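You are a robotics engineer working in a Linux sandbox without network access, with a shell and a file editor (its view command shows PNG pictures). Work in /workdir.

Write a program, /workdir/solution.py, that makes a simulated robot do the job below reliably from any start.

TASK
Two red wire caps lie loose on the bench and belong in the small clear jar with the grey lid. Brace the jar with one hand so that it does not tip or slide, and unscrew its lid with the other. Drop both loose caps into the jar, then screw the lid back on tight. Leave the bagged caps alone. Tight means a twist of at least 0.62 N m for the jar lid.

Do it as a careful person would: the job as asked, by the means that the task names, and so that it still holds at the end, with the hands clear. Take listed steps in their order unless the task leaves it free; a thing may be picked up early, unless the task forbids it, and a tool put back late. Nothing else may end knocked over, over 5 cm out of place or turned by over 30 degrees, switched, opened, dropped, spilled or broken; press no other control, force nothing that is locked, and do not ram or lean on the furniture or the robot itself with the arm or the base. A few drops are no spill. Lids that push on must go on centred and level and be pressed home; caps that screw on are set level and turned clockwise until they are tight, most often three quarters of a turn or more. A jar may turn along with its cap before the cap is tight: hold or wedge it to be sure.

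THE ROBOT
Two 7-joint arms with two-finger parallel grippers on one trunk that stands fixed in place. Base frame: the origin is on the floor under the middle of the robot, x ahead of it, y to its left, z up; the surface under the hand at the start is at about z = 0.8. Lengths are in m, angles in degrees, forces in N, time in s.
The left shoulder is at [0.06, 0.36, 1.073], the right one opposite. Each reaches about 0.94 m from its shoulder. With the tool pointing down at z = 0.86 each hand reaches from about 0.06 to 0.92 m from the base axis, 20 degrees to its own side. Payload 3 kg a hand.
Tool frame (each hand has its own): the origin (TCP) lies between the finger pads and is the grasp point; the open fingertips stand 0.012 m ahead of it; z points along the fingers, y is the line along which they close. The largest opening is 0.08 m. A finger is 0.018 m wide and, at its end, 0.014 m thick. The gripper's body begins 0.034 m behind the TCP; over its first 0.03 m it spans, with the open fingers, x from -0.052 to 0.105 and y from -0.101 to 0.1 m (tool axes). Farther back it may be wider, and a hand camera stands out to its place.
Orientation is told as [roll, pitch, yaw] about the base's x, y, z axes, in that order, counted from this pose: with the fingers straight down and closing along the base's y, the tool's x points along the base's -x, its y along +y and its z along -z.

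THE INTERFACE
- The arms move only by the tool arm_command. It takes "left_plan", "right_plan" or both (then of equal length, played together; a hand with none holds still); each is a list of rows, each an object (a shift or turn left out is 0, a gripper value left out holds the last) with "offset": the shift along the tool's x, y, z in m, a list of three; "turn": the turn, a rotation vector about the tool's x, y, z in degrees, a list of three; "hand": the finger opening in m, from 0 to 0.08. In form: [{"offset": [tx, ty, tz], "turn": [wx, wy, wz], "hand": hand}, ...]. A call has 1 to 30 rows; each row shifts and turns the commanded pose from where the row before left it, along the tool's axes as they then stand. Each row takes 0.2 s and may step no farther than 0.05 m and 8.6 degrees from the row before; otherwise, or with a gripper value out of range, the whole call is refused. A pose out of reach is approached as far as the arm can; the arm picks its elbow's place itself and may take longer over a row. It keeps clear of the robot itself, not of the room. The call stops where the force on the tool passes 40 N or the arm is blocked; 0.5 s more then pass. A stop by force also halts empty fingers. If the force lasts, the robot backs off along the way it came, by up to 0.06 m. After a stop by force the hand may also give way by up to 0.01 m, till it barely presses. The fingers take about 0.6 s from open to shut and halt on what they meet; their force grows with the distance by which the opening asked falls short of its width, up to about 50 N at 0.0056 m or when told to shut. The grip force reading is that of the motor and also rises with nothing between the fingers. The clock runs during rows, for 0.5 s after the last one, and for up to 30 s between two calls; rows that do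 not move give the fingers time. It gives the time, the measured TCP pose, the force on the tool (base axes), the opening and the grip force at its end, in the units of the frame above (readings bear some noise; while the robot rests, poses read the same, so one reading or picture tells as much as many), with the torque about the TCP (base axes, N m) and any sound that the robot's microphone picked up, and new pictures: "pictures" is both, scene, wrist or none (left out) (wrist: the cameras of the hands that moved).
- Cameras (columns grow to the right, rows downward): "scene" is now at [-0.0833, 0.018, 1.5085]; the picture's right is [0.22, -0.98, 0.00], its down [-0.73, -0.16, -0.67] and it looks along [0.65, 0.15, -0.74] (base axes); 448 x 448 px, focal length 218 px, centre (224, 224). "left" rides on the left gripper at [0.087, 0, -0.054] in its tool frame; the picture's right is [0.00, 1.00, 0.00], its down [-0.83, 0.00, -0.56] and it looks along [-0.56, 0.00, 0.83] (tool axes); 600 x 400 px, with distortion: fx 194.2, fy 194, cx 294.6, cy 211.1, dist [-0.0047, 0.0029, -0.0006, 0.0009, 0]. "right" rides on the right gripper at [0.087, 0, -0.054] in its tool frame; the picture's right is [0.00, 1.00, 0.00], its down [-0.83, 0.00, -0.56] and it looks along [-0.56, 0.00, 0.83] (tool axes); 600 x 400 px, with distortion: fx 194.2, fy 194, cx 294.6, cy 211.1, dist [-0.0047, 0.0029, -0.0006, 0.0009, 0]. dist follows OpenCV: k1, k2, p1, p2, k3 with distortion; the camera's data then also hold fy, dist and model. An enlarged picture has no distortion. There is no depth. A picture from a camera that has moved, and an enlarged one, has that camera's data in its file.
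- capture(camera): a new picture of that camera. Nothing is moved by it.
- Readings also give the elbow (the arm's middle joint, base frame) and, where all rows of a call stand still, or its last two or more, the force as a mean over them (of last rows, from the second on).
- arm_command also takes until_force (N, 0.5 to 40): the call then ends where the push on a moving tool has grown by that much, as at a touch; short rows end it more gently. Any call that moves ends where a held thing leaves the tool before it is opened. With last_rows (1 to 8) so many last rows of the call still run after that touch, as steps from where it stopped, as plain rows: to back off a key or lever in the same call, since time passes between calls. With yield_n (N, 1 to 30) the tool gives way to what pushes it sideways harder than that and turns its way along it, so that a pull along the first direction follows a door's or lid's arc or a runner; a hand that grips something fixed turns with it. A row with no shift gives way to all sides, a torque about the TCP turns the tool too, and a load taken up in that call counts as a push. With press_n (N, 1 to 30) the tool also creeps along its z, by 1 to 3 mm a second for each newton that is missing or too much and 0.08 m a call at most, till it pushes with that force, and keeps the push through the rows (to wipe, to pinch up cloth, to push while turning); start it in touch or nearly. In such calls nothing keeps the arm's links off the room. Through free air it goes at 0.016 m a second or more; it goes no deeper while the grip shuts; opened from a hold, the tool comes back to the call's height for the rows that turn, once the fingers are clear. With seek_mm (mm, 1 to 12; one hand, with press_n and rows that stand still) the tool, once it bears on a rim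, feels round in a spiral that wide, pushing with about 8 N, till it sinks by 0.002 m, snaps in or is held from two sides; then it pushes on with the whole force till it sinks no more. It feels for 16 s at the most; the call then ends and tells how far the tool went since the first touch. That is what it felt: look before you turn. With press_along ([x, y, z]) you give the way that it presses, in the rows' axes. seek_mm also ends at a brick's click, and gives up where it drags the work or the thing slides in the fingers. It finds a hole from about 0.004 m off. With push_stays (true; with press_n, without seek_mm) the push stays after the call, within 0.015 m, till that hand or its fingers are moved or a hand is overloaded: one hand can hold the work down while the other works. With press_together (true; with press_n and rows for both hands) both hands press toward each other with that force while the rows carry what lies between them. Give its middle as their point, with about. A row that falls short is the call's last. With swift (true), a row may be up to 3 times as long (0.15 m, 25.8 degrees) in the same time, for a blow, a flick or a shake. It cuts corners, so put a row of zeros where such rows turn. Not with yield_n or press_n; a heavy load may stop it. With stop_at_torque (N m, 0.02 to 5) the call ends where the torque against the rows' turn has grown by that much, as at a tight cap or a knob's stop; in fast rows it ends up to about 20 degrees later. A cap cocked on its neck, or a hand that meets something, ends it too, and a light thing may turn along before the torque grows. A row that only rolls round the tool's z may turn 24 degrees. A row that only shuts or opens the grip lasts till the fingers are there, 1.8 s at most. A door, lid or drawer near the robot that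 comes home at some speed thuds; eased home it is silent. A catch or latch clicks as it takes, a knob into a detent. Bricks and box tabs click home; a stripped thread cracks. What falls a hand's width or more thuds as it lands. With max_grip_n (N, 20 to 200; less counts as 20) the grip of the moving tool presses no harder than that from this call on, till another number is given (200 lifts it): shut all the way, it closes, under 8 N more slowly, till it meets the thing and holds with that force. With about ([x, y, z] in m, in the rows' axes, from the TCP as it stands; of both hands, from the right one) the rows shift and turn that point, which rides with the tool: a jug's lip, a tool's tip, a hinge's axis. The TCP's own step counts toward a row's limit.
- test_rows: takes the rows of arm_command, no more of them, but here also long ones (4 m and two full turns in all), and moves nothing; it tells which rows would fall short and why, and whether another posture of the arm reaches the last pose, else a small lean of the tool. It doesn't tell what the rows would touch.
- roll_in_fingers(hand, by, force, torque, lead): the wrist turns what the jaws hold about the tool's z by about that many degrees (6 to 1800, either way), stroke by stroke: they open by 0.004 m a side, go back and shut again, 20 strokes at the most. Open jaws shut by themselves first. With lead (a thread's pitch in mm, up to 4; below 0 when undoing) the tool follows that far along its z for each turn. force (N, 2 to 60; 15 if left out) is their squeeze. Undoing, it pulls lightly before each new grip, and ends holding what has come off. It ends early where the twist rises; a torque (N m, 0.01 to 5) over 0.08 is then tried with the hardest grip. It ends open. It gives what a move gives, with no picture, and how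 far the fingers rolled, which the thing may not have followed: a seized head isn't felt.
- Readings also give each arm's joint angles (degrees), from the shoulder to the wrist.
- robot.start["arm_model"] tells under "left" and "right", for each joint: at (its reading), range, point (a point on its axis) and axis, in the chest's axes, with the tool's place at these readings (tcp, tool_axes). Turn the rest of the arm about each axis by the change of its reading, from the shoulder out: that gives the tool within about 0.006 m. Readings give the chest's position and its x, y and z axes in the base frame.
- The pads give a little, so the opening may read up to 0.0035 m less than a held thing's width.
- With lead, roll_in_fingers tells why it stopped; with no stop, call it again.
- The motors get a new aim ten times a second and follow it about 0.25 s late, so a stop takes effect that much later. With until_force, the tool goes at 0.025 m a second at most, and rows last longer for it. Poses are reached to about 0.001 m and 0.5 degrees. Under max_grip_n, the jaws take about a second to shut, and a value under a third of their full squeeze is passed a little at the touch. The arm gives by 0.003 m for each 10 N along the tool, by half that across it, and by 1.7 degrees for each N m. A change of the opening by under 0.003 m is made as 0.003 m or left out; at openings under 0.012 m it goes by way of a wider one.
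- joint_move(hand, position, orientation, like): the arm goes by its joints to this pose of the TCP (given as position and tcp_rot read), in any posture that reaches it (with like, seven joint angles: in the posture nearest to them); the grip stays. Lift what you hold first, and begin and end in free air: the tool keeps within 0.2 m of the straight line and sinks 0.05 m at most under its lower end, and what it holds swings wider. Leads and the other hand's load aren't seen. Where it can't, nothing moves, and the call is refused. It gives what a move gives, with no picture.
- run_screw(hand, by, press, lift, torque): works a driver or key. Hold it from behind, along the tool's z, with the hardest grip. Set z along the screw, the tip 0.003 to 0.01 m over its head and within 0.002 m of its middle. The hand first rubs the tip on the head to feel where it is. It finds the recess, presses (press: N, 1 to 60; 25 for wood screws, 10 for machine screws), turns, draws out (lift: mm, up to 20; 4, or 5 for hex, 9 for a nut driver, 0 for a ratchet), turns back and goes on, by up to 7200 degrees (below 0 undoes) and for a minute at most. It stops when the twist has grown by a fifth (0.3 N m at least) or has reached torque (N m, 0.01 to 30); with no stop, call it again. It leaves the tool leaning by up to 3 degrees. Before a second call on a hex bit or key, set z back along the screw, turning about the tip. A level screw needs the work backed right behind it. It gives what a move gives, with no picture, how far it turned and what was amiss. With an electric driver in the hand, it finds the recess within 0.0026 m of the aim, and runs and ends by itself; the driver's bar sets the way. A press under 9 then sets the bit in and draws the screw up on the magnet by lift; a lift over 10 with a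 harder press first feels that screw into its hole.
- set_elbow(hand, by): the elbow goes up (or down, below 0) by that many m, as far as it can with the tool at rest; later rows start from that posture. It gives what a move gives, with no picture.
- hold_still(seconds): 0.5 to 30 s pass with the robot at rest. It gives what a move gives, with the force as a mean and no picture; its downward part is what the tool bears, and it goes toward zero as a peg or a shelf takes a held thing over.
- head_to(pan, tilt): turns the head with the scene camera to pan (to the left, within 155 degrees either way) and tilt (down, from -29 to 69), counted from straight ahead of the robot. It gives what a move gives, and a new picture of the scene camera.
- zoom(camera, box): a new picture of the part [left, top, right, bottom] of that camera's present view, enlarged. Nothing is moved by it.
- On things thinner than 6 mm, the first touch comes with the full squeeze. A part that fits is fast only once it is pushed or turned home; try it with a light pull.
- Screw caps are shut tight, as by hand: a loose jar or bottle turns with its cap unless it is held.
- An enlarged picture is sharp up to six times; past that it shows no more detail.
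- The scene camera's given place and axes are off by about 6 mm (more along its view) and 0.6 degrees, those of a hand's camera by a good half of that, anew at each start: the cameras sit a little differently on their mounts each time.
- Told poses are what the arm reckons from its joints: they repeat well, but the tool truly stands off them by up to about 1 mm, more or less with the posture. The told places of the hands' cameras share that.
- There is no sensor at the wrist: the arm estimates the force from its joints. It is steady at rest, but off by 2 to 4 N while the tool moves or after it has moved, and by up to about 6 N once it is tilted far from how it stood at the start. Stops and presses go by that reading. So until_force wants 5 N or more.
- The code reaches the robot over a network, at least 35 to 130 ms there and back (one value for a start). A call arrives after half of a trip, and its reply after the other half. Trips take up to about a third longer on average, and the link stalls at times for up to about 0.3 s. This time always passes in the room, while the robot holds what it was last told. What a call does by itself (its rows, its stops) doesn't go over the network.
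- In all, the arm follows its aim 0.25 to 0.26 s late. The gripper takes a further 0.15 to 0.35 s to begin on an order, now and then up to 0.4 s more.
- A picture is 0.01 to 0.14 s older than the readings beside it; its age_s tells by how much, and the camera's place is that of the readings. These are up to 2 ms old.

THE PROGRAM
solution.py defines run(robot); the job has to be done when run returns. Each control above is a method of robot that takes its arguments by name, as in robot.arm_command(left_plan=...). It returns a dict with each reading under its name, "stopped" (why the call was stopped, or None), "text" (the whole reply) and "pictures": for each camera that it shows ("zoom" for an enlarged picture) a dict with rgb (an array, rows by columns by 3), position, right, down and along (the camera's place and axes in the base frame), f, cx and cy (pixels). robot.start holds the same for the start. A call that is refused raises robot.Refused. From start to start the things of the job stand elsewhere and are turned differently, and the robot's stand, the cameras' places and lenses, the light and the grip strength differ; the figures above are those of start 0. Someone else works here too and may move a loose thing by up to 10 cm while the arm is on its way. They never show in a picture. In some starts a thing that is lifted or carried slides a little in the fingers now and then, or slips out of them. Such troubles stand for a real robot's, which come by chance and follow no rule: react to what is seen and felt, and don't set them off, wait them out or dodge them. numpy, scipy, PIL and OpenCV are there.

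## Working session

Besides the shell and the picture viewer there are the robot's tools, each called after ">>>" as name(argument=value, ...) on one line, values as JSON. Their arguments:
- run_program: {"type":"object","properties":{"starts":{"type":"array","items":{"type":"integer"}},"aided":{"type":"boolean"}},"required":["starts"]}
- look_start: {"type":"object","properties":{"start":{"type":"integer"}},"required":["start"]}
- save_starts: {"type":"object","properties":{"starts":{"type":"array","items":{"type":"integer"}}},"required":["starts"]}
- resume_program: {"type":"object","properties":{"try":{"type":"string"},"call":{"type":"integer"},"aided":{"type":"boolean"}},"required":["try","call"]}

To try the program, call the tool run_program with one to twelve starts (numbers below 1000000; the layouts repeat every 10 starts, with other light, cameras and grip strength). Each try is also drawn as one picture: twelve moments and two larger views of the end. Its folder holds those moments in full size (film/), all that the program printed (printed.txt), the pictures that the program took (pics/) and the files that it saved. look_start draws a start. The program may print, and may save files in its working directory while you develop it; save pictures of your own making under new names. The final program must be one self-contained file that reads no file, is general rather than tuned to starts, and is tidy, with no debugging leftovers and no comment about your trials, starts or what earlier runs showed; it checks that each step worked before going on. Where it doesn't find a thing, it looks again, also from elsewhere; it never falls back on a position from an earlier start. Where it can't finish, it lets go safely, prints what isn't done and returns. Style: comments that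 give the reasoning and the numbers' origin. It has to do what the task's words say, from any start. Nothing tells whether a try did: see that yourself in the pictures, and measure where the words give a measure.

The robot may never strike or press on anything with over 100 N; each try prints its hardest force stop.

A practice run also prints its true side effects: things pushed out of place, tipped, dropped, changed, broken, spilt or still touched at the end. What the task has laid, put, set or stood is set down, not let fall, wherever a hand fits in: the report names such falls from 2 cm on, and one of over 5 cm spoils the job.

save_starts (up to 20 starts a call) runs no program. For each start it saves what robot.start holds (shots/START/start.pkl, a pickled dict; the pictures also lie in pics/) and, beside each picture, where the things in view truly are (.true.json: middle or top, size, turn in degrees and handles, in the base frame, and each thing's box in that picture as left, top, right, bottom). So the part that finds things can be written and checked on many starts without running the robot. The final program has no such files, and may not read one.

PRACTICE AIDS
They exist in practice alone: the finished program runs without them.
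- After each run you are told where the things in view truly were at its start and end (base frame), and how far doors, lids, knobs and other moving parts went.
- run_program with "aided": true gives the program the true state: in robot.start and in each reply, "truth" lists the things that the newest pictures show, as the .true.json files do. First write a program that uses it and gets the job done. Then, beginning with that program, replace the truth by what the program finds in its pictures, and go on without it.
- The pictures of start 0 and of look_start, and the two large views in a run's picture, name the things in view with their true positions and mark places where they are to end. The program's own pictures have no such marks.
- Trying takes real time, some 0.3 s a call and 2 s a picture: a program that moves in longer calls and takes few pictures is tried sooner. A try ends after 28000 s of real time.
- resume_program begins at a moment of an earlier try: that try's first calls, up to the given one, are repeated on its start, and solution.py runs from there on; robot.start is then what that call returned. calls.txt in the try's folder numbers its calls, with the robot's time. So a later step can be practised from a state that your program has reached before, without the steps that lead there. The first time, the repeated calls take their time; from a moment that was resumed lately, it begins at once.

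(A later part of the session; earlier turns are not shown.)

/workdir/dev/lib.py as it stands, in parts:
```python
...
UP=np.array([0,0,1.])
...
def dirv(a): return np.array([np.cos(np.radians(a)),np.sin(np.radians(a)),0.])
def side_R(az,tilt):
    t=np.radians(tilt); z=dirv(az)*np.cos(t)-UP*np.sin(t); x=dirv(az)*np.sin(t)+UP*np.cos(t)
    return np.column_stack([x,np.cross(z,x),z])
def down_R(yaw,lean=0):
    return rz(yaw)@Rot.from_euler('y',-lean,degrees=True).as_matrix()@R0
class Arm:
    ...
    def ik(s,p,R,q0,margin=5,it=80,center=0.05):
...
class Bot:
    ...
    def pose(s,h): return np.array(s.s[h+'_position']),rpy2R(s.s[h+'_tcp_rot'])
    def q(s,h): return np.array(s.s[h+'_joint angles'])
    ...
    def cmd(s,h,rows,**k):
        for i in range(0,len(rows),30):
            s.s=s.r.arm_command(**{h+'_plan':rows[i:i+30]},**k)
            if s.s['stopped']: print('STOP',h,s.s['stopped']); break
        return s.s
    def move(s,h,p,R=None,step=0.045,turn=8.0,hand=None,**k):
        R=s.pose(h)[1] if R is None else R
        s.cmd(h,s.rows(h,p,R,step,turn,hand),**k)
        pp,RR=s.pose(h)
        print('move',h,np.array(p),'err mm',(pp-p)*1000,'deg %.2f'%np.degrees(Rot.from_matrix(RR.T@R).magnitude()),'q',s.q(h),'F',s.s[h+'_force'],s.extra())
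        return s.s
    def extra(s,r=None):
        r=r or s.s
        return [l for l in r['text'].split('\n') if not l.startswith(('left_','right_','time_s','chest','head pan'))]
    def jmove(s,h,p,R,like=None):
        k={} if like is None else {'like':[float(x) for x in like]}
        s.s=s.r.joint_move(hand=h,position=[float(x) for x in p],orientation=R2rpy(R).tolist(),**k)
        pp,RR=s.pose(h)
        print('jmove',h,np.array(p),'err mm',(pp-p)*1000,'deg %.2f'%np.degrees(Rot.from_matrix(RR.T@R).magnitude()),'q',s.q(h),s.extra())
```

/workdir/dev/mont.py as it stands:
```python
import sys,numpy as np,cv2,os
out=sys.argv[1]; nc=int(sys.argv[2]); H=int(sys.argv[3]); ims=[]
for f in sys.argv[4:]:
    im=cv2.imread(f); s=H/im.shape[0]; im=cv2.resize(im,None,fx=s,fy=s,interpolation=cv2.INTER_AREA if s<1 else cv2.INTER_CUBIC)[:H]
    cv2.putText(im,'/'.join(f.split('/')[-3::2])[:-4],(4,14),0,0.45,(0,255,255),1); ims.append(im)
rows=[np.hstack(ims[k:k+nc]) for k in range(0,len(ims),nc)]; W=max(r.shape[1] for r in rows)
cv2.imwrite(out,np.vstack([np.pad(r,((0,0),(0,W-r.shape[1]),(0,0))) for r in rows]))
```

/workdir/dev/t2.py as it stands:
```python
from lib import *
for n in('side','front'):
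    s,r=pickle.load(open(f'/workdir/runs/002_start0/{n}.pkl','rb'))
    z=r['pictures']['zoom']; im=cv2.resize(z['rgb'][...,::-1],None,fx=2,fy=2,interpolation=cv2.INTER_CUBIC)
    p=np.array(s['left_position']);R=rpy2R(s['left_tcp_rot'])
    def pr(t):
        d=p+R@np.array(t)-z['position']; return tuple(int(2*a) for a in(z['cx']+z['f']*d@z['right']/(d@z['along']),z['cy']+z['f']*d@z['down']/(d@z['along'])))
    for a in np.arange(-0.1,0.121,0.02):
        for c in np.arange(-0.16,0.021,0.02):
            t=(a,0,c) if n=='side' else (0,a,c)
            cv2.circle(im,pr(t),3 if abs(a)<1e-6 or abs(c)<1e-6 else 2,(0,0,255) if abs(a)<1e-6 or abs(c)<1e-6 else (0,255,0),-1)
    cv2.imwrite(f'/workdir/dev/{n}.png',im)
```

>>> run_program(starts=[0], aided=true)

```text
start 0: the program ran to its end; ended at 25 s after 18 calls; force stops 0; side effects: cap jar is still touched; picture: runs/003_start0/film.png
truly, at the start (base frame, m): plastic jar middle [0.663, -0.162, 0.849], turned 78.0 degrees; wire cap middle [0.544, 0.478, 0.811], turned -49.0 degrees; wire cap middle [0.747, 0.234, 0.811], turned 141.0 degrees; jar lid middle [0.663, -0.162, 0.894], turned 78.0 degrees
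truly, at the end (base frame, m): plastic jar middle [0.663, -0.162, 0.849], turned 78.0 degrees; wire cap middle [0.747, 0.234, 0.811], turned 141.0 degrees; jar lid middle [0.663, -0.162, 0.895], turned 78.0 degrees; sleeve snip middle [0.855, -0.096, 0.801], turned -114.0 degrees; sleeve snip middle [1.013, -0.147, 0.801], turned 112.0 degrees; tape roll middle [0.782, -0.52, 0.81], turned 90.0 degrees; nut tub middle [0.868, -0.487, 0.824], turned 90.0 degrees; cord hank middle [1.018, -0.233, 1.274], turned 90.0 degrees; pump cord middle [1.101, -0.187, 0.987]; cord hank middle [1.005, -0.108, 1.28], turned 90.0 degrees; pump cord middle [1.09, -0.059, 0.968]; cord hank middle [1.015, -0.401, 1.269], turned 90.0 degrees; label sheet middle [0.788, -0.59, 0.801], its own corners [[0.836, -0.647, 0.8], [0.862, -0.577, 0.8], [0.74, -0.533, 0.8], [0.714, -0.603, 0.8]], 100% lying open
19.7
left_position: [0.6606, -0.156, 0.8583]
left_tcp_rot: [-0.7, 84.9, 109.3]
left_force: [1.3, 1.0, -3.1]
left_mean force: [1.3, 1.02, -3.1]
left_wrist_torque: [-0.16, 0.14, -0.46]
left_opening: 0.0707
left_grasp_force: 50.7
left_joint angles: [12.0, 56.9, 29.0, 87.4, 122.7, 41.9, 15.5]
left_elbow: [0.3489, 0.2579, 1.185]
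right_position: [0.5497, -0.3506, 1.0999]
right_tcp_rot: [0.0, 0.0, 0.1]
right_force: [0.5, 1.1, 0.2]
right_mean force: [0.44, 1.08, 0.23]
right_wrist_torque: [-0.23, 0.13, -0.09]
right_opening: 0.08
right_grasp_force: 0.1
right_joint angles: [3.1, -11.1, -1.9, 126.8, -0.4, 64.4, 1.4]
right_elbow: [0.08, -0.3621, 1.3989]
left joints allow a turn about the tool's z of: [260.0, -110.0]
chest position: [-0.0001, 0.0, 1.0728]
chest axes: [[1.0, 0.0, 0.0], [0.0, 1.0, 0.0], [0.0, 0.0, 1.0]]
head pan, tilt: [12.6, 48.0]
[{'name': 'plastic jar', 'centre': [0.663, -0.162, 0.849], 'size': [0.072, 0.072, 0.098], 'yaw': 78.0, 'tilt': 0, 'foot_top_z': [0.8, 0.898]}, {'name': 'wire cap', 'centre': [0.544, 0.478, 0.811], 'size': [0.011, 0.011, 0.022], 'yaw': -49.0, 'tilt': 0, 'foot_top_z': [0.8, 0.822]}, {'name': 'wire cap', 'centre': [0.747, 0.234, 0.811], 'size': [0.011, 0.011, 0.022], 'yaw': 141.0, 'tilt': 0, 'foot_top_z': [0.8, 0.822]}, {'name': 'jar lid', 'centre': [0.663, -0.162, 0.895], 'size': [0.072, 0.072, 0.014], 'yaw': 78.0, 'tilt': 0, 'foot_top_z': [0.887, 0.902]}, {'name': 'sleeve snip', 'centre': [0.855, -0.096, 0.801], 'size': [0.008, 0.004, 0.003], 'yaw': -114.0, 'tilt': 0, 'foot_top_z': [0.8, 0.803]}, {'name': 'sleeve snip', 'centre': [1.013, -0.147, 0.801], 'size': [0.016, 0.004, 0.003], 'yaw': 112.0, 'tilt': 0, 'foot_top_z': [0.8, 0.803]}, {'name': 'tape roll', 'centre': [0.782, -0.52, 0.81], 'size': [0.064, 0.064, 0.019], 'yaw': 90.0, 'tilt': 0, 'foot_top_z': [0.8, 0.819]}, {'name': 'nut tub', 'centre': [0.868, -0.487, 0.824], 'size': [0.12, 0.117, 0.048], 'yaw': 90.0, 'tilt': 0, 'foot_top_z': [0.8, 0.848]}]
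move right [ 0.6835 -0.2184  1.02  ] err mm [ 0.1788 -0.3184  0.3   ] deg 0.20 q [   4.2   21.9    2.5   96.8   24.9   69.5 -114.1] F [1.0, 0.6, 0.6] ["right joints allow a turn about the tool's z of: [240.0, -100.0]"]
0 1 ['every row is in reach']
0 -1 ['every row is in reach']
10 1 ['every row is in reach']
10 -1 ['every row is in reach']
20 1 ['every row is in reach']
20 -1 ['every row is in reach']
30 1 ['every row is in reach']
30 -1 ['every row is in reach']
40 1 ['every row is in reach']
40 -1 ['every row is in reach']
```

```bash
cd /workdir; ls runs/003_start0/pics | grep png | tr '\n' ' '; head -12 runs/003_start0/printed.txt | cut -c1-220; sed -i 's/002_start0/003_start0/; s/for n in(.side.,.front.)/for n in("front",)/' dev/t2.py; cd dev; python3 t2.py; cd ..; R=runs/003_start0/pics; python3 dev/mont.py dev/o.png 3 440 dev/front.png $(ls $R/0*.png | grep -v 000_ | grep -v zoom | grep -v scene)
```

```text
000_left.png 000_right.png 000_scene.png 004_zoom.png 007_left.png 008_left.png 009_left.png 009_scene.png 010_right.png 010_scene.png move right [ 0.55 -0.35  1.1 ] err mm [-0.3 -0.8  0.3] deg 0.17 q [  3.1 -11.1  -2.  126.7  -0.3  64.4   1.1] F [0.5, 1.6, 0.2] ["right joints allow a turn about the tool's z of: [120.0, -210.0]"]
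[  -4.871    -3.9139   26.0058  133.7166  103.9874   76.4452 -190.0193] 4.764873799478096e-16
jmove left [0.5  0.   1.15] err mm [ 0.1  0.1 -0.2] deg 0.22 q [   5.    -3.6   16.4  133.6  103.5   75.7 -189.9] []
[ -3.5442  29.8646  34.2092 115.0037 121.6055  47.5261  22.0711] 5.723279731778737e-16
jmove left [ 0.622  -0.0492  0.98  ] err mm [-0.1576 -0.1631  0.5   ] deg 0.14 q [ -2.7  29.5  33.2 115.1 121.9  47.8  22.3] []
move left [ 0.6288 -0.068   0.858 ] err mm [ 0.002  -1.0693 -1.1   ] deg 0.12 q [  2.2  47.6  28.9 106.1 122.2  50.5  11.8] F [0.5, -0.1, -5.5] ["left joints allow a turn about the tool's z of: [230.0, -120.0]"]
move left [ 0.6609 -0.1564  0.858 ] err mm [-0.3479  0.3618  0.1   ] deg 0.16 q [ 12.   56.9  29.   87.4 122.6  41.9  15.5] F [1.4, 1.1, -3.3] ["left joints allow a turn about the tool's z of: [260.0, -110.0]"]
time_s: 19.7
left_position: [0.6606, -0.156, 0.8583]
left_tcp_rot: [-0.7, 84.9, 109.3]
left_force: [1.3, 1.0, -3.1]
left_mean force: [1.3, 1.02, -3.1]
```

View /workdir/dev/o.png

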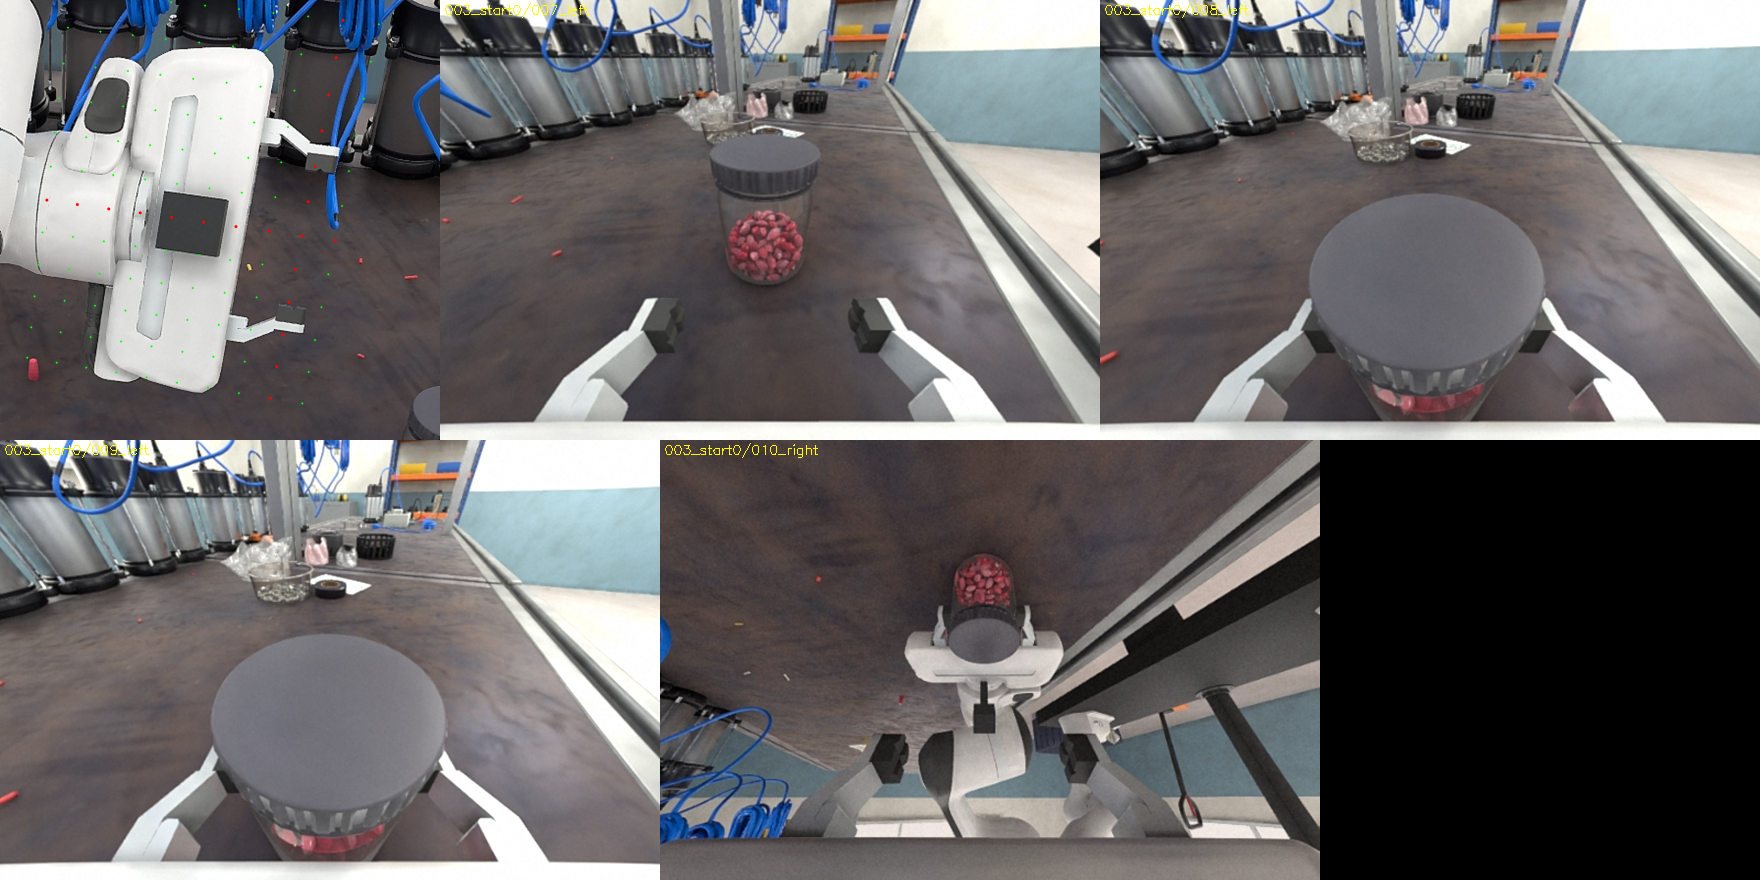

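```bash
cd /workdir/dev; cat > geom.py <<'E'
from lib import *
from scipy.spatial import cKDTree
def hexa(c,step=0.002):
    c=np.array(c,float).reshape(2,2,2,3); out=[]
    n=[int(max(np.linalg.norm(np.take(c,1,a)-np.take(c,0,a),axis=-1).max()/step,1))+1 for a in range(3)]
    g=np.stack(np.meshgrid(*[np.linspace(0,1,k) for k in n],indexing='ij'),-1).reshape(-1,3)
    g=g[((g==0)|(g==1)).any(1)]
    w=[np.c_[1-g[:,a],g[:,a]] for a in range(3)]
    return np.einsum('ni,nj,nk,ijkd->nd',*w,c)
def prism(q,y0,y1): return hexa([[[(x,y,z) for y in(y0,y1)] for x,z in pair] for pair in (q[:2],q[2:])])
def hand(w):
    P={'body':prism([(-0.019,-0.035),(0.019,-0.035),(-0.032,-0.10),(0.032,-0.10)],-0.102,0.102),
     'box':prism([(-0.052,-0.048),(-0.028,-0.048),(-0.052,-0.088),(-0.028,-0.088)],-0.018,0.018),
     'cam':prism([(0.091,-0.036),(0.105,-0.058),(0.069,-0.050),(0.083,-0.072)],-0.013,0.013),
     'strut':prism([(0.076,-0.056),(0.08,-0.066),(0.016,-0.085),(0.02,-0.095)],-0.005,0.005),
     'wrist':prism([(-0.045,-0.11),(0.045,-0.11),(-0.045,-0.2),(0.045,-0.2)],-0.045,0.045)}
    f=[]
    for s in(1,-1):
        f.append(hexa([[[(x,s*(w/2+d),z) for d in(0,t)] for x in(-0.01,0.01)] for z,t in((0.012,0.014),(-0.036,0.028))]))
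    P['fing']=np.vstack(f); return P
def world(P,p,R): return {k:v@R.T+p for k,v in P.items()}
def dist(A,B):
    best=(9,)
    for k,v in A.items():
        t=cKDTree(v)
        for k2,v2 in B.items():
            d=t.query(v2,distance_upper_bound=0.03)[0].min()
            if d<best[0]: best=(d,k,k2)
    return best
if __name__=='__main__':
  for tilt,zb in((0,0.858),(5,0.858),(10,0.858),(10,0.865)):
    B=world(hand(0.071),np.array([-0.006,0,zb]),side_R(0,tilt))
    print('tilt',tilt,zb,'low',{k:round(v[:,2].min(),3) for k,v in B.items()})
    for lean in(10,15,20,25,30,40):
        o=[]
        for phi in(0,20,30,40,50,60,70):
            d=dist(B,world(hand(0.08),np.array([0,0,0.902]),down_R(180+phi,lean)))
            o.append('%d:%4.0f %s'%(phi,min(d[0]*1000,30),d[1][:2]+'/'+d[2][:3] if len(d)>1 else '      '))
        print('  lean',lean,' '.join(o))
E
python3 geom.py
```

```text
tilt 0 0.858 low {'body': np.float64(0.826), 'box': np.float64(0.806), 'cam': np.float64(0.927), 'strut': np.float64(0.874), 'wrist': np.float64(0.813), 'fing': np.float64(0.848)}
  lean 10 0:   7 ca/box 20:   6 ca/box 30:   6 ca/box 40:   7 ca/box 50:   4 ca/bod 60:   0 ca/bod 70:   0 ca/bod
  lean 15 0:  13 ca/box 20:  11 ca/box 30:  11 ca/box 40:  12 ca/box 50:   8 ca/bod 60:   1 ca/bod 70:   0 ca/bod
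  lean 20 0:  19 ca/box 20:  16 ca/box 30:  16 ca/box 40:  14 bo/fin 50:  11 bo/fin 60:   5 ca/bod 70:   0 ca/bod
  lean 25 0:  19 fi/fin 20:  19 fi/fin 30:  17 bo/fin 40:  13 bo/fin 50:  10 bo/fin 60:   9 ca/bod 70:   1 ca/bod
  lean 30 0:  19 fi/fin 20:  19 fi/fin 30:  17 bo/fin 40:  13 bo/fin 50:  10 bo/fin 60:   9 bo/fin 70:   5 ca/bod
  lean 40 0:  18 fi/fin 20:  18 fi/fin 30:  16 bo/fin 40:  11 bo/fin 50:   9 bo/fin 60:   8 bo/fin 70:   7 bo/fin
tilt 5 0.858 low {'body': np.float64(0.835), 'box': np.float64(0.81), 'cam': np.float64(0.931), 'strut': np.float64(0.881), 'wrist': np.float64(0.823), 'fing': np.float64(0.847)}
  lean 10 0:   1 ca/box 20:   0 ca/box 30:   0 ca/box 40:   1 ca/box 50:   0 ca/bod 60:   1 ca/bod 70:   0 ca/bod
  lean 15 0:   6 ca/box 20:   3 ca/box 30:   3 ca/box 40:   4 ca/box 50:   4 ca/bod 60:   0 ca/bod 70:   0 ca/bod
  lean 20 0:  11 ca/box 20:   9 ca/box 30:   8 ca/box 40:   9 ca/box 50:   7 bo/fin 60:   2 ca/bod 70:   0 ca/bod
  lean 25 0:  17 ca/box 20:  14 ca/box 30:  14 ca/box 40:  10 bo/fin 50:   7 bo/fin 60:   5 bo/fin 70:   1 ca/bod
  lean 30 0:  19 fi/fin 20:  18 fi/fin 30:  14 bo/fin 40:   9 bo/fin 50:   6 bo/fin 60:   5 bo/fin 70:   3 ca/bod
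  lean 40 0:  19 fi/fin 20:  17 fi/fin 30:  13 bo/fin 40:   8 bo/fin 50:   6 bo/fin 60:   4 bo/fin 70:   3 bo/fin
tilt 10 0.858 low {'body': np.float64(0.844), 'box': np.float64(0.815), 'cam': np.float64(0.935), 'strut': np.float64(0.889), 'wrist': np.float64(0.833), 'fing': np.float64(0.846)}
  lean 10 0:   1 ca/box 20:   0 ca/box 30:   0 ca/box 40:   0 ca/box 50:   0 ca/box 60:   0 ca/bod 70:   0 ca/bod
  lean 15 0:   1 ca/box 20:   0 ca/box 30:   0 ca/box 40:   1 ca/box 50:   0 ca/box 60:   0 ca/bod 70:   0 ca/bod
  lean 20 0:   4 ca/box 20:   1 ca/box 30:   1 ca/box 40:   1 ca/box 50:   2 ca/box 60:   0 ca/bod 70:   0 ca/bod
  lean 25 0:   9 ca/box 20:   6 ca/box 30:   6 ca/box 40:   6 ca/box 50:   3 bo/fin 60:   1 bo/fin 70:   0 ca/bod
  lean 30 0:  15 ca/box 20:  11 ca/box 30:  10 bo/fin 40:   6 bo/fin 50:   3 bo/fin 60:   1 bo/fin 70:   0 bo/fin
  lean 40 0:  19 fi/fin 20:  15 bo/fin 30:  10 bo/fin 40:   4 bo/fin 50:   2 bo/fin 60:   0 bo/fin 70:   0 bo/fin
tilt 10 0.865 low {'body': np.float64(0.851), 'box': np.float64(0.822), 'cam': np.float64(0.942), 'strut': np.float64(0.896), 'wrist': np.float64(0.84), 'fing': np.float64(0.853)}
  lean 10 0:   1 ca/box 20:   0 ca/box 30:   0 ca/box 40:   0 ca/box 50:   0 ca/box 60:   0 bo/fin 70:   0 ca/bod
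  lean 15 0:   1 ca/box 20:   0 ca/box 30:   0 ca/box 40:   0 ca/box 50:   0 bo/fin 60:   0 ca/bod 70:   0 bo/fin
  lean 20 0:   1 ca/box 20:   0 ca/box 30:   0 ca/box 40:   1 ca/box 50:   0 bo/fin 60:   0 bo/fin 70:   0 ca/bod
  lean 25 0:   4 ca/box 20:   1 ca/box 30:   1 ca/box 40:   1 bo/fin 50:   0 bo/fin 60:   0 bo/fin 70:   0 ca/bod
  lean 30 0:  10 ca/box 20:   6 ca/box 30:   4 bo/fin 40:   1 bo/fin 50:   0 bo/fin 60:   0 bo/fin 70:   0 bo/fin
  lean 40 0:  12 fi/fin 20:   9 fi/fin 30:   5 bo/fin 40:   0 bo/fin 50:   0 bo/fin 60:   0 bo/fin 70:   0 bo/fin
```

```bash
cd /workdir; cat > dev/e3.py <<'E'
def show(b,tag,h='right'):
    s=b.s; o='left' if h=='right' else 'right'
    t={x['name']:x for x in s.get('truth',[])}
    L=t.get('jar lid'); J=t.get('plastic jar')
    print(tag,'t',s['time_s'],'p',s[h+'_position'],'rot',s[h+'_tcp_rot'],'F',s[h+'_force'],'T',s[h+'_wrist_torque'],'op',s[h+'_opening'],s[h+'_grasp_force'],'| F',s[o+'_force'],'T',s[o+'_wrist_torque'][2],'|',L and (L['centre'],L['yaw'],L['tilt']),J and (J['centre'],J['yaw'],J['tilt']),s['stopped'],[x for x in b.extra() if 'joints allow' not in x])
def twist(b,h,deg,step=7,dz=0,**k):
    R=b.pose(h)[1]; n=int(np.ceil(abs(deg)/step)); u=R.T@UP
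    b.s=b.r.arm_command(**{h+'_plan':[{'turn':(u*deg/n).tolist(),'offset':(u*dz/n).tolist()}]*n},**k)
def run(robot):
    b=Bot(robot)
    jar=np.array([0.663,-0.162,0.0])
    b.move('right',[0.6,-0.33,1.1],down_R(40))
    az=-70; R=side_R(az,3); pp=jar+[0,0,0.98]-dirv(az)*0.12
    q,e=b.arm['left'].ik(pp,R,[-3,32,27,120,122,60,15]); print(q,e)
    b.jmove('left',pp,R,q)
    b.move('left',jar+[0,0,0.858]-dirv(az)*0.10,R,step=0.02)
    b.move('left',jar+[0,0,0.858]-dirv(az)*0.006,R,step=0.01)
    b.cmd('left',[{'hand':0.0}])
    Rl=down_R(az+180-35,25); pl=jar+[0,0,0.902]
    b.move('right',pl-Rl[:,2]*0.08,Rl)
    b.move('right',pl,Rl,step=0.01,pictures='both'); show(b,'at')
    for k in range(8):
        b.cmd('right',[{'hand':0.0}]); show(b,'shut')
        if k==0:
            for j in range(5):
                twist(b,'right',3,3,pictures='wrist'); show(b,'tw')
            twist(b,'right',55,pictures='both'); show(b,'tw')
        else:
            twist(b,'right',70,pictures='wrist'); show(b,'tw')
        p,Rc=b.pose('right')
        b.s=robot.arm_command(right_plan=[{'offset':(Rc.T@UP*0.001).tolist()}]*4,until_force=8,pictures='wrist'); show(b,'pull')
        if not b.s['stopped'] and k>2: 
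            b.s=robot.arm_command(right_plan=[{'offset':(Rc.T@UP*0.002).tolist()}]*5,until_force=8,pictures='both'); show(b,'pull2')
            if not b.s['stopped']: break
        b.move('right',p,Rc)
        b.cmd('right',[{'hand':0.08}])
        b.move('right',pl+[0,0,0.0005*(k+1)],Rl)
    robot.capture(camera='left')
E
cat dev/lib.py dev/e3.py > solution.py
```

```text
(no output)
```

>>> run_program(starts=[0], aided=true)

```text
start 0: the program ran to its end; ended at 59 s after 35 calls; force stops 0; side effects: cap jar is still touched; cap jar/cap is still touched; picture: runs/004_start0/film.png
truly, at the start (base frame, m): plastic jar middle [0.663, -0.162, 0.849], turned 78.0 degrees; wire cap middle [0.544, 0.478, 0.811], turned -49.0 degrees; wire cap middle [0.747, 0.234, 0.811], turned 141.0 degrees; jar lid middle [0.663, -0.162, 0.894], turned 78.0 degrees
truly, at the end (base frame, m): plastic jar middle [0.663, -0.162, 0.849], turned 78.0 degrees; wire cap middle [0.544, 0.478, 0.811], turned -49.0 degrees; wire cap middle [0.747, 0.234, 0.811], turned 141.0 degrees; jar lid middle [0.663, -0.162, 0.911], turned -2.0 degrees; sleeve snip middle [0.855, -0.096, 0.801], turned -114.0 degrees; sleeve snip middle [1.013, -0.147, 0.801], turned 112.0 degrees; tape roll middle [0.782, -0.52, 0.81], turned 90.0 degrees; nut tub middle [0.868, -0.487, 0.824], turned 90.0 degrees; pump cord middle [1.09, -0.059, 0.968]; pump cord middle [1.101, -0.187, 0.987]
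] T -0.32 | ([0.664, -0.162, 0.898], -142.0, 0) ([0.663, -0.162, 0.851], 78.0, 0) None []
move right [ 0.6631 -0.1616  0.9032] err mm [-0.1 -0.1  1.1] deg 0.10 q [   3.6   35.8   11.8   91.6   12.3   70.2 -136.3] F [0.3, 0.1, -2.9] ["right joints allow a turn about the tool's z of: [270.0, -110.0]"]
move right [ 0.663 -0.162  0.903] err mm [0.2 0.  1.2] deg 0.18 q [  7.5  23.7   8.6 116.2  35.3  32.3 -89. ] F [0.7, 0.6, 0.5] ["right joints allow a turn about the tool's z of: [220.0, -180.0]"]
shut t 42.5 p [0.6632, -0.1621, 0.9037] rot [0.1, -25.0, 75.2] F [-2.7, 0.8, 0.8] T [0.09, 0.15, -0.2] op 0.0712 50.0 | F [3.8, 2.0, -5.4] T -0.51 | ([0.663, -0.162, 0.896], -142.0, 0) ([0.663, -0.162, 0.849], 78.0, 0) None []
tw t 45.1 p [0.6632, -0.1625, 0.9046] rot [-0.2, -25.3, 145.5] F [-3.3, 1.7, 3.2] T [-0.01, -0.09, 0.06] op 0.0712 50.0 | F [4.4, -1.3, -4.5] T -0.39 | ([0.663, -0.163, 0.897], -72.0, 0) ([0.663, -0.163, 0.849], 78.0, 0) None []
pull t 46.6 p [0.663, -0.1625, 0.9063] rot [-0.1, -25.1, 145.3] F [0.1, -0.9, -4.1] T [-0.02, -0.13, -0.04] op 0.0712 49.9 | F [1.6, 0.0, -1.1] T -0.42 | ([0.663, -0.163, 0.899], -72.0, 0) ([0.663, -0.163, 0.851], 78.0, 0) None []
move right [ 0.6632 -0.1625  0.9046] err mm [0.1 0.8 0.7] deg 0.21 q [   2.9   36.1   12.6   91.2   12.    70.8 -136.9] F [-1.1, -0.4, -1.6] ["right joints allow a turn about the tool's z of: [270.0, -110.0]"]
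move right [ 0.663  -0.162   0.9035] err mm [ 0.1 -0.6 -0.8] deg 0.29 q [  6.9  23.8   9.2 116.3  35.2  32.2 -88.7] F [-1.2, 1.3, 0.6] ["right joints allow a turn about the tool's z of: [220.0, -180.0]"]
shut t 52.7 p [0.6628, -0.1622, 0.9026] rot [0.1, -25.1, 74.9] F [-1.7, 1.0, 1.2] T [-0.27, 0.1, -0.09] op 0.071 49.8 | F [1.3, 0.9, -4.4] T -0.32 | ([0.663, -0.162, 0.897], -72.0, 0) ([0.663, -0.162, 0.849], 78.0, 0) None []
tw t 55.4 p [0.6635, -0.1619, 0.9033] rot [0.1, -25.1, 145.1] F [0.6, 0.5, 2.5] T [-0.11, 0.01, 0.04] op 0.071 49.5 | F [1.7, 1.8, -3.3] T -0.52 | ([0.663, -0.162, 0.898], -2.0, 0) ([0.663, -0.162, 0.849], 78.0, 0) None []
pull t 56.9 p [0.6632, -0.162, 0.907] rot [0.1, -25.1, 145.0] F [1.1, 0.8, 1.1] T [-0.02, 0.07, -0.04] op 0.071 50.6 | F [1.0, 1.9, -3.7] T -0.51 | ([0.663, -0.162, 0.901], -2.0, 0) ([0.663, -0.162, 0.849], 78.0, 0) None []
pull2 t 58.5 p [0.6636, -0.1621, 0.9167] rot [0.0, -25.1, 145.0] F [1.8, 1.4, -0.6] T [-0.04, 0.09, -0.07] op 0.071 50.3 | F [1.2, 1.8, -3.6] T -0.52 | ([0.663, -0.162, 0.911], -2.0, 0) ([0.663, -0.162, 0.849], 78.0, 0) None []
```

```bash
cd /workdir; grep -v '^move' runs/004_start0/printed.txt | cut -c1-290 | head -22;  ls runs/004_start0/pics | grep png | tr '\n' ' '
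```

```text
[ -4.4181  30.6508  34.6979 115.2411 122.2563  49.6392  20.636 ] 9.716581999552144e-16
jmove left [ 0.622  -0.0492  0.98  ] err mm [ 0.1424  0.0369 -0.3   ] deg 0.29 q [ -4.   30.5  34.2 115.3 122.5  49.6  20.7] []
at t 15.9 p [0.6633, -0.1618, 0.9023] rot [-0.1, -25.1, 75.0] F [-0.4, 0.6, 0.3] T [-0.05, 0.01, -0.07] op 0.08 0.1 | F [-0.4, 1.0, -4.0] T -0.37 | ([0.662, -0.162, 0.895], 78.0, 0) ([0.662, -0.162, 0.849], 78.0, 0) None []
shut t 17.7 p [0.6628, -0.1613, 0.9018] rot [0.1, -25.1, 74.9] F [-1.7, 0.7, -0.4] T [-0.07, 0.04, -0.11] op 0.0705 50.2 | F [0.5, 1.1, -3.4] T -0.31 | ([0.663, -0.162, 0.895], 78.0, 0) ([0.663, -0.162, 0.849], 78.0, 0) None []
tw t 18.5 p [0.6631, -0.1615, 0.9018] rot [0.0, -25.2, 76.5] F [-1.8, 1.5, 0.1] T [0.11, 0.08, -0.86] op 0.0705 49.7 | F [-0.2, -0.9, -2.8] T 0.52 | ([0.663, -0.162, 0.895], 80.0, 0) ([0.663, -0.162, 0.849], 80.0, 0) None []
tw t 19.3 p [0.6634, -0.1615, 0.9018] rot [0.1, -25.2, 78.7] F [-0.9, 2.4, -0.1] T [-0.17, 0.06, -1.29] op 0.0705 50.2 | F [0.3, -1.0, -2.6] T 0.88 | ([0.663, -0.162, 0.895], 82.0, 0) ([0.663, -0.162, 0.849], 80.0, 0) None []
tw t 20.2 p [0.6634, -0.1615, 0.9019] rot [0.1, -25.2, 81.8] F [-2.5, 2.5, 0.8] T [-0.21, -0.11, -1.25] op 0.0705 49.7 | F [0.9, -1.0, -3.3] T 0.86 | ([0.663, -0.162, 0.895], 85.0, 0) ([0.663, -0.162, 0.849], 80.0, 0) None []
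tw t 21.0 p [0.6634, -0.1616, 0.9019] rot [0.0, -25.3, 85.1] F [-2.0, 2.2, 0.8] T [-0.04, 0.13, -1.03] op 0.0705 49.5 | F [0.4, 0.3, -2.8] T 0.69 | ([0.663, -0.162, 0.895], 88.0, 0) ([0.663, -0.162, 0.849], 80.0, 0) None []
tw t 21.9 p [0.6636, -0.1616, 0.902] rot [0.1, -25.3, 88.2] F [-2.8, 1.1, 0.6] T [-0.04, 0.1, -0.92] op 0.0705 49.8 | F [1.7, -0.4, -3.6] T 0.54 | ([0.664, -0.162, 0.895], 92.0, 0) ([0.663, -0.162, 0.849], 80.0, 0) None []
tw t 24.1 p [0.6631, -0.1617, 0.9027] rot [0.2, -25.3, 144.8] F [-1.0, 0.7, 4.3] T [-0.26, -0.09, -0.02] op 0.0705 49.7 | F [3.1, -0.4, -4.8] T -0.44 | ([0.663, -0.162, 0.895], 148.0, 0) ([0.663, -0.162, 0.849], 78.0, 0) None []
pull t 25.6 p [0.6628, -0.1618, 0.9041] rot [0.2, -25.3, 144.7] F [0.6, 1.0, -3.4] T [-0.23, -0.07, 0.01] op 0.0705 49.5 | F [1.6, 0.3, -1.7] T -0.41 | ([0.663, -0.162, 0.897], 148.0, 0) ([0.663, -0.162, 0.851], 78.0, 0) None []
shut t 31.8 p [0.6633, -0.1616, 0.9021] rot [0.2, -24.7, 74.8] F [-2.1, 1.9, -0.9] T [-0.02, 0.23, -0.01] op 0.0705 49.7 | F [1.9, -0.7, -3.9] T -0.36 | ([0.663, -0.162, 0.895], 149.0, 0) ([0.663, -0.162, 0.849], 78.0, 0) None []
tw t 34.5 p [0.6631, -0.1616, 0.9032] rot [0.3, -24.8, 144.5] F [-0.9, 0.5, 1.8] T [-0.22, 0.36, 0.0] op 0.0705 49.5 | F [3.2, 1.4, -4.5] T -0.42 | ([0.664, -0.162, 0.896], -142.0, 0) ([0.663, -0.162, 0.849], 78.0, 0) None []
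pull t 36.0 p [0.6632, -0.1617, 0.9045] rot [0.3, -24.8, 144.5] F [0.4, 0.2, -4.2] T [-0.25, 0.14, 0.06] op 0.0705 49.9 | F [1.4, 2.2, -2.1] T -0.32 | ([0.664, -0.162, 0.898], -142.0, 0) ([0.663, -0.162, 0.851], 78.0, 0) None []
shut t 42.5 p [0.6632, -0.1621, 0.9037] rot [0.1, -25.0, 75.2] F [-2.7, 0.8, 0.8] T [0.09, 0.15, -0.2] op 0.0712 50.0 | F [3.8, 2.0, -5.4] T -0.51 | ([0.663, -0.162, 0.896], -142.0, 0) ([0.663, -0.162, 0.849], 78.0, 0) None []
tw t 45.1 p [0.6632, -0.1625, 0.9046] rot [-0.2, -25.3, 145.5] F [-3.3, 1.7, 3.2] T [-0.01, -0.09, 0.06] op 0.0712 50.0 | F [4.4, -1.3, -4.5] T -0.39 | ([0.663, -0.163, 0.897], -72.0, 0) ([0.663, -0.163, 0.849], 78.0, 0) None []
pull t 46.6 p [0.663, -0.1625, 0.9063] rot [-0.1, -25.1, 145.3] F [0.1, -0.9, -4.1] T [-0.02, -0.13, -0.04] op 0.0712 49.9 | F [1.6, 0.0, -1.1] T -0.42 | ([0.663, -0.163, 0.899], -72.0, 0) ([0.663, -0.163, 0.851], 78.0, 0) None []
shut t 52.7 p [0.6628, -0.1622, 0.9026] rot [0.1, -25.1, 74.9] F [-1.7, 1.0, 1.2] T [-0.27, 0.1, -0.09] op 0.071 49.8 | F [1.3, 0.9, -4.4] T -0.32 | ([0.663, -0.162, 0.897], -72.0, 0) ([0.663, -0.162, 0.849], 78.0, 0) None []
tw t 55.4 p [0.6635, -0.1619, 0.9033] rot [0.1, -25.1, 145.1] F [0.6, 0.5, 2.5] T [-0.11, 0.01, 0.04] op 0.071 49.5 | F [1.7, 1.8, -3.3] T -0.52 | ([0.663, -0.162, 0.898], -2.0, 0) ([0.663, -0.162, 0.849], 78.0, 0) None []
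pull t 56.9 p [0.6632, -0.162, 0.907] rot [0.1, -25.1, 145.0] F [1.1, 0.8, 1.1] T [-0.02, 0.07, -0.04] op 0.071 50.6 | F [1.0, 1.9, -3.7] T -0.51 | ([0.663, -0.162, 0.901], -2.0, 0) ([0.663, -0.162, 0.849], 78.0, 0) None []
pull2 t 58.5 p [0.6636, -0.1621, 0.9167] rot [0.0, -25.1, 145.0] F [1.8, 1.4, -0.6] T [-0.04, 0.09, -0.07] op 0.071 50.3 | F [1.2, 1.8, -3.6] T -0.52 | ([0.663, -0.162, 0.911], -2.0, 0) ([0.663, -0.162, 0.849], 78.0, 0) None []
000_left.png 000_right.png 000_scene.png 009_right.png 009_scene.png 011_right.png 012_right.png 013_right.png 014_right.png 016_right.png 017_right.png 017_scene.png 018_right.png 024_right.png 025_right.png 032_right.png 033_right.png 039_right.png 041_right.png 042_right.png 042_scene.png 043_left.png 
```

```bash
cd /workdir; R=runs/004_start0/pics; python3 dev/mont.py dev/o.png 2 500 $R/009_right.png $R/042_right.png $R/043_left.png $R/042_scene.png
```

```text
(no output)
```

View /workdir/dev/o.png

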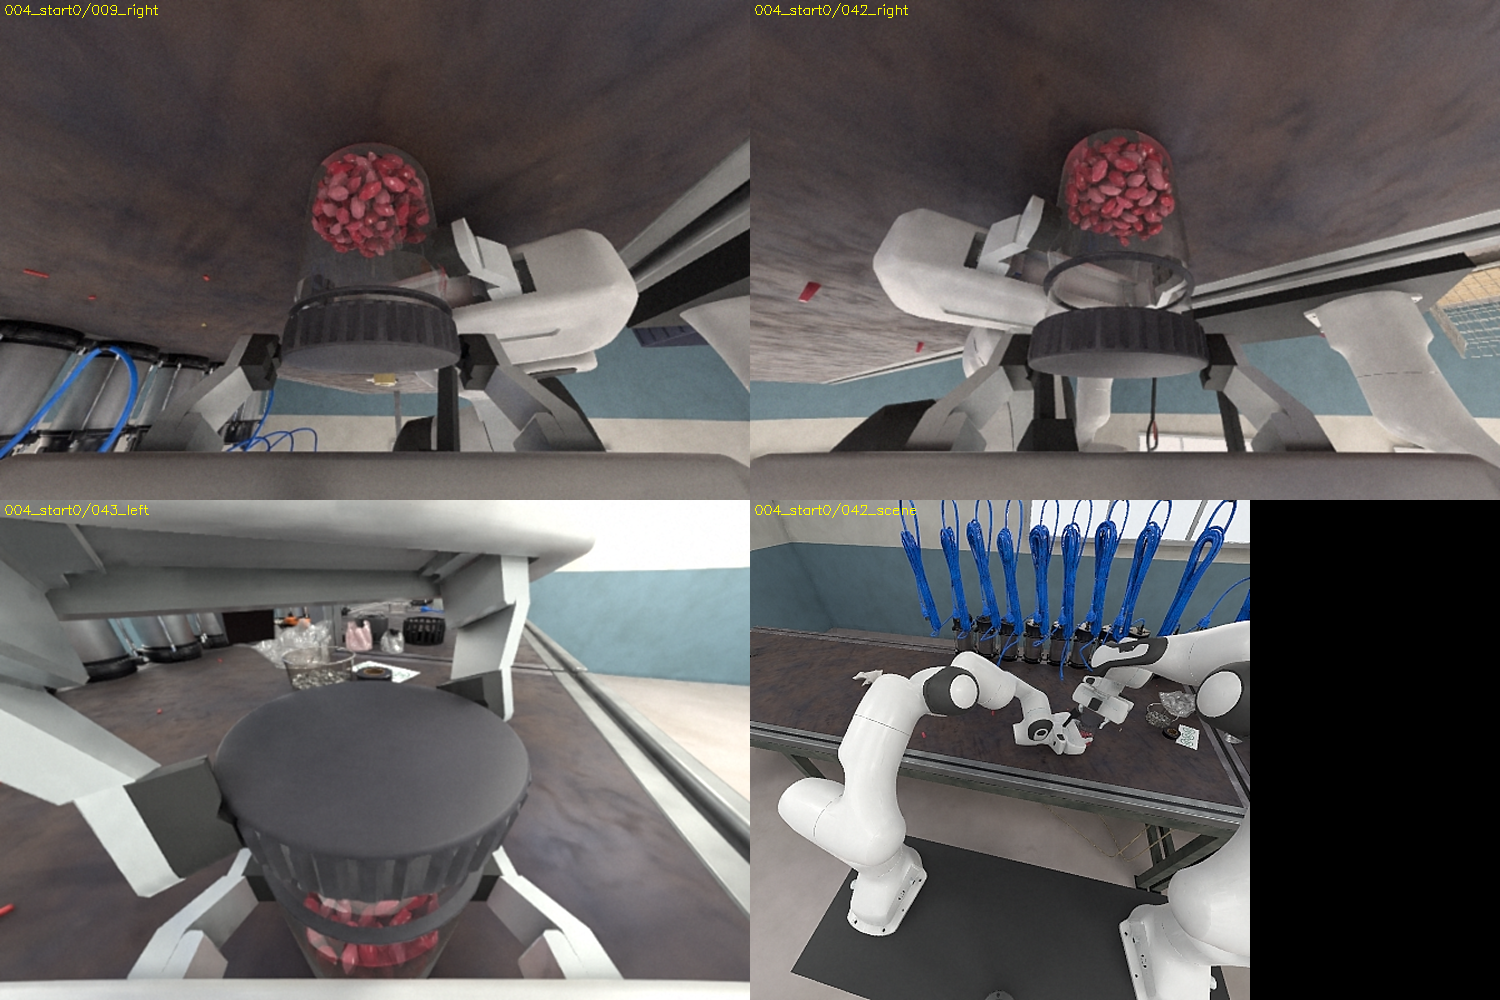

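```bash
cd /workdir; tail -3 runs/004_start0/calls.txt; cat > dev/h.py <<'E'
def show(b,tag,h='right'):
    s=b.s; o='left' if h=='right' else 'right'
    t={x['name']:x for x in s.get('truth',[])}
    L=t.get('jar lid'); J=t.get('plastic jar')
    f=lambda v:' '.join(str(x) for x in v)
    print(tag,'p',f(s[h+'_position']),'rot',f(s[h+'_tcp_rot']),'F',f(s[h+'_force']),'Tz',s[h+'_wrist_torque'][2],'op',s[h+'_opening'],'| F',f(s[o+'_force']),'Tz',s[o+'_wrist_torque'][2],'|',L and f(L['centre']+[L['yaw'],L['tilt']]),'|',J and f(J['centre']+[J['yaw'],J['tilt']]),s['stopped'] or '',[x for x in b.extra() if 'joints allow' not in x] or '')
def twist(b,h,deg,step=7,dz=0,**k):
    R=b.pose(h)[1]; n=int(np.ceil(abs(deg)/step)); u=R.T@UP
    b.s=b.r.arm_command(**{h+'_plan':[{'turn':(u*deg/n).tolist(),'offset':(u*dz/n).tolist()}]*n},**k)
E
sed -i "s/^        print('move',h/        if VERB: print('move',h/; s/^UP=/VERB=False\nUP=/" dev/lib.py
cat > dev/e4.py <<'E'
def run(robot):
    b=Bot(robot); print('arm_model' in robot.start)
    jar=np.array([0.663,-0.162,0.0]); az=-70
    p,R=b.pose('right')
    b.move('right',p+dirv(az)*0.09+[0,0,0.06],R,pictures='wrist')
    robot.capture(camera='left')
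    b.move('right',p,R,step=0.02,pictures='wrist'); show(b,'over')
    b.s=robot.arm_command(right_plan=[{'offset':(R.T@UP*-0.002).tolist()}]*10,until_force=6,pictures='wrist'); show(b,'down')
    Rl=down_R(az+180+35,25)
    for k in range(6):
        pl=b.pose('right')[0]
        if k<3:
            twist(b,'right',-70,dz=-0.0007,stop_at_torque=0.4,pictures='wrist'); show(b,'tw')
        else:
            for j in range(14):
                twist(b,'right',-5,5,pictures='wrist'); show(b,'tw5')
                if b.s['right_wrist_torque'][2]>1.2: break
            if b.s['right_wrist_torque'][2]>1.2: break
        b.cmd('right',[{'hand':0.08}],pictures='wrist'); show(b,'open')
        b.move('right',pl-[0,0,0.0007],Rl)
        b.cmd('right',[{'hand':0.0}],pictures='wrist'); show(b,'shut')
    b.cmd('right',[{'hand':0.08}],pictures='wrist'); show(b,'open')
    robot.capture(camera='left')
E
cat dev/lib.py dev/h.py dev/e4.py > solution.py
```

```text
33 56.9 s arm_command
34 58.5 s arm_command
35 58.7 s capture
```

>>> resume_program(try="004_start0", call=35, aided=true)

```text
start 0: the program ran to its end; ended at 110 s after 38 calls; force stops 0; side effects: cap jar is still touched; picture: runs/005_start0/film.png
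truly, at the start (base frame, m): plastic jar middle [0.663, -0.162, 0.849], turned 78.0 degrees; wire cap middle [0.544, 0.478, 0.811], turned -49.0 degrees; wire cap middle [0.747, 0.234, 0.811], turned 141.0 degrees; jar lid middle [0.663, -0.162, 0.894], turned 78.0 degrees
truly, at the end (base frame, m): plastic jar middle [0.663, -0.162, 0.849], turned 64.0 degrees; wire cap middle [0.747, 0.234, 0.811], turned 141.0 degrees; jar lid middle [0.663, -0.162, 0.895], turned 74.0 degrees; sleeve snip middle [0.855, -0.096, 0.801], turned -114.0 degrees; sleeve snip middle [1.013, -0.147, 0.801], turned 112.0 degrees; tape roll middle [0.782, -0.52, 0.81], turned 90.0 degrees; nut tub middle [0.868, -0.487, 0.824], turned 90.0 degrees; pump cord middle [1.09, -0.059, 0.968]; pump cord middle [1.101, -0.187, 0.987]
663 -0.162 0.849 78.0 0  
tw5 p 0.6634 -0.1622 0.9006 rot -0.1 -24.7 114.8 F 0.0 1.4 0.4 Tz 0.01 op 0.0705 | F -0.2 2.2 -5.1 Tz -0.37 | 0.663 -0.161 0.895 118.0 0 | 0.663 -0.161 0.849 78.0 0  
tw5 p 0.6637 -0.1623 0.9009 rot 0.1 -24.7 110.1 F -2.3 -1.4 0.0 Tz 0.07 op 0.0705 | F 1.9 3.3 -3.9 Tz -0.63 | 0.663 -0.161 0.895 114.0 0 | 0.663 -0.161 0.849 78.0 0  
tw5 p 0.6638 -0.1622 0.9005 rot 0.1 -24.8 105.6 F -3.3 -0.7 0.3 Tz 0.2 op 0.0705 | F 3.4 2.6 -5.0 Tz -0.79 | 0.663 -0.161 0.895 109.0 0 | 0.663 -0.161 0.849 78.0 0  
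tw5 p 0.6637 -0.1621 0.9006 rot 0.0 -24.7 100.8 F -3.3 -1.1 0.9 Tz 0.46 op 0.0705 | F 3.8 2.6 -3.0 Tz -0.97 | 0.663 -0.161 0.895 104.0 0 | 0.663 -0.161 0.849 77.0 0  
tw5 p 0.6635 -0.1618 0.9007 rot 0.1 -24.7 96.1 F -2.3 -0.8 1.2 Tz 0.61 op 0.0705 | F 3.2 3.3 -3.1 Tz -1.15 | 0.663 -0.161 0.895 100.0 0 | 0.663 -0.161 0.849 77.0 0  
tw5 p 0.6632 -0.1617 0.9007 rot 0.1 -24.6 91.5 F -1.8 -2.2 0.9 Tz 0.92 op 0.0705 | F 3.3 4.1 -3.6 Tz -1.39 | 0.663 -0.161 0.895 95.0 0 | 0.663 -0.161 0.849 77.0 0  
tw5 p 0.6626 -0.1618 0.9005 rot -0.2 -24.6 87.1 F -2.2 -3.0 0.8 Tz 1.1 op 0.0705 | F 3.3 3.3 -3.3 Tz -1.61 | 0.663 -0.161 0.895 91.0 0 | 0.663 -0.161 0.849 76.0 0  
tw5 p 0.6622 -0.162 0.9005 rot -0.2 -24.7 81.9 F -3.5 -2.3 -0.3 Tz 1.06 op 0.0705 | F 2.1 3.8 -3.5 Tz -1.48 | 0.662 -0.161 0.895 85.0 0 | 0.662 -0.161 0.849 76.0 0  
tw5 p 0.6625 -0.1612 0.9009 rot 0.2 -24.4 77.1 F -4.9 0.3 0.9 Tz 1.11 op 0.0705 | F 3.1 1.6 -4.3 Tz -1.36 | 0.663 -0.16 0.895 81.0 0 | 0.663 -0.16 0.85 72.0 0  
open p 0.6627 -0.1612 0.9013 rot 0.2 -24.4 77.1 F -0.4 1.6 -1.5 Tz -0.04 op 0.08 | F -2.9 1.5 -3.4 Tz 0.01 | 0.662 -0.16 0.895 83.0 0 | 0.662 -0.16 0.849 74.0 0  
shut p 0.6657 -0.163 0.9 rot -0.5 -25.1 142.9 F 2.3 1.9 1.5 Tz -0.06 op 0.071 | F -2.6 0.8 -4.4 Tz -0.24 | 0.662 -0.16 0.895 83.0 0 | 0.662 -0.16 0.849 74.0 0  
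tw5 p 0.665 -0.1635 0.9001 rot -0.5 -25.1 139.8 F 1.5 0.6 1.4 Tz 1.04 op 0.071 | F -1.4 2.0 -3.5 Tz -1.43 | 0.661 -0.161 0.895 80.0 0 | 0.661 -0.161 0.849 71.0 0  
tw5 p 0.666 -0.1644 0.9003 rot -0.5 -24.9 134.2 F 3.1 -1.8 1.4 Tz 1.09 op 0.071 | F -2.4 5.5 -2.6 Tz -1.29 | 0.663 -0.161 0.895 74.0 0 | 0.663 -0.161 0.849 65.0 0  
tw5 p 0.6647 -0.1637 0.9001 rot -0.3 -24.7 130.4 F 3.4 -3.5 1.3 Tz 1.54 op 0.071 | F -2.2 3.6 -4.3 Tz -1.78 | 0.662 -0.16 0.895 71.0 0 | 0.662 -0.161 0.849 62.0 0  
open p 0.6651 -0.1628 0.9003 rot -0.5 -25.2 127.6 F 0.3 -0.2 0.2 Tz -0.03 op 0.08 | F 0.8 1.9 -4.5 Tz -0.48 | 0.663 -0.162 0.895 74.0 0 | 0.663 -0.162 0.849 64.0 0
```

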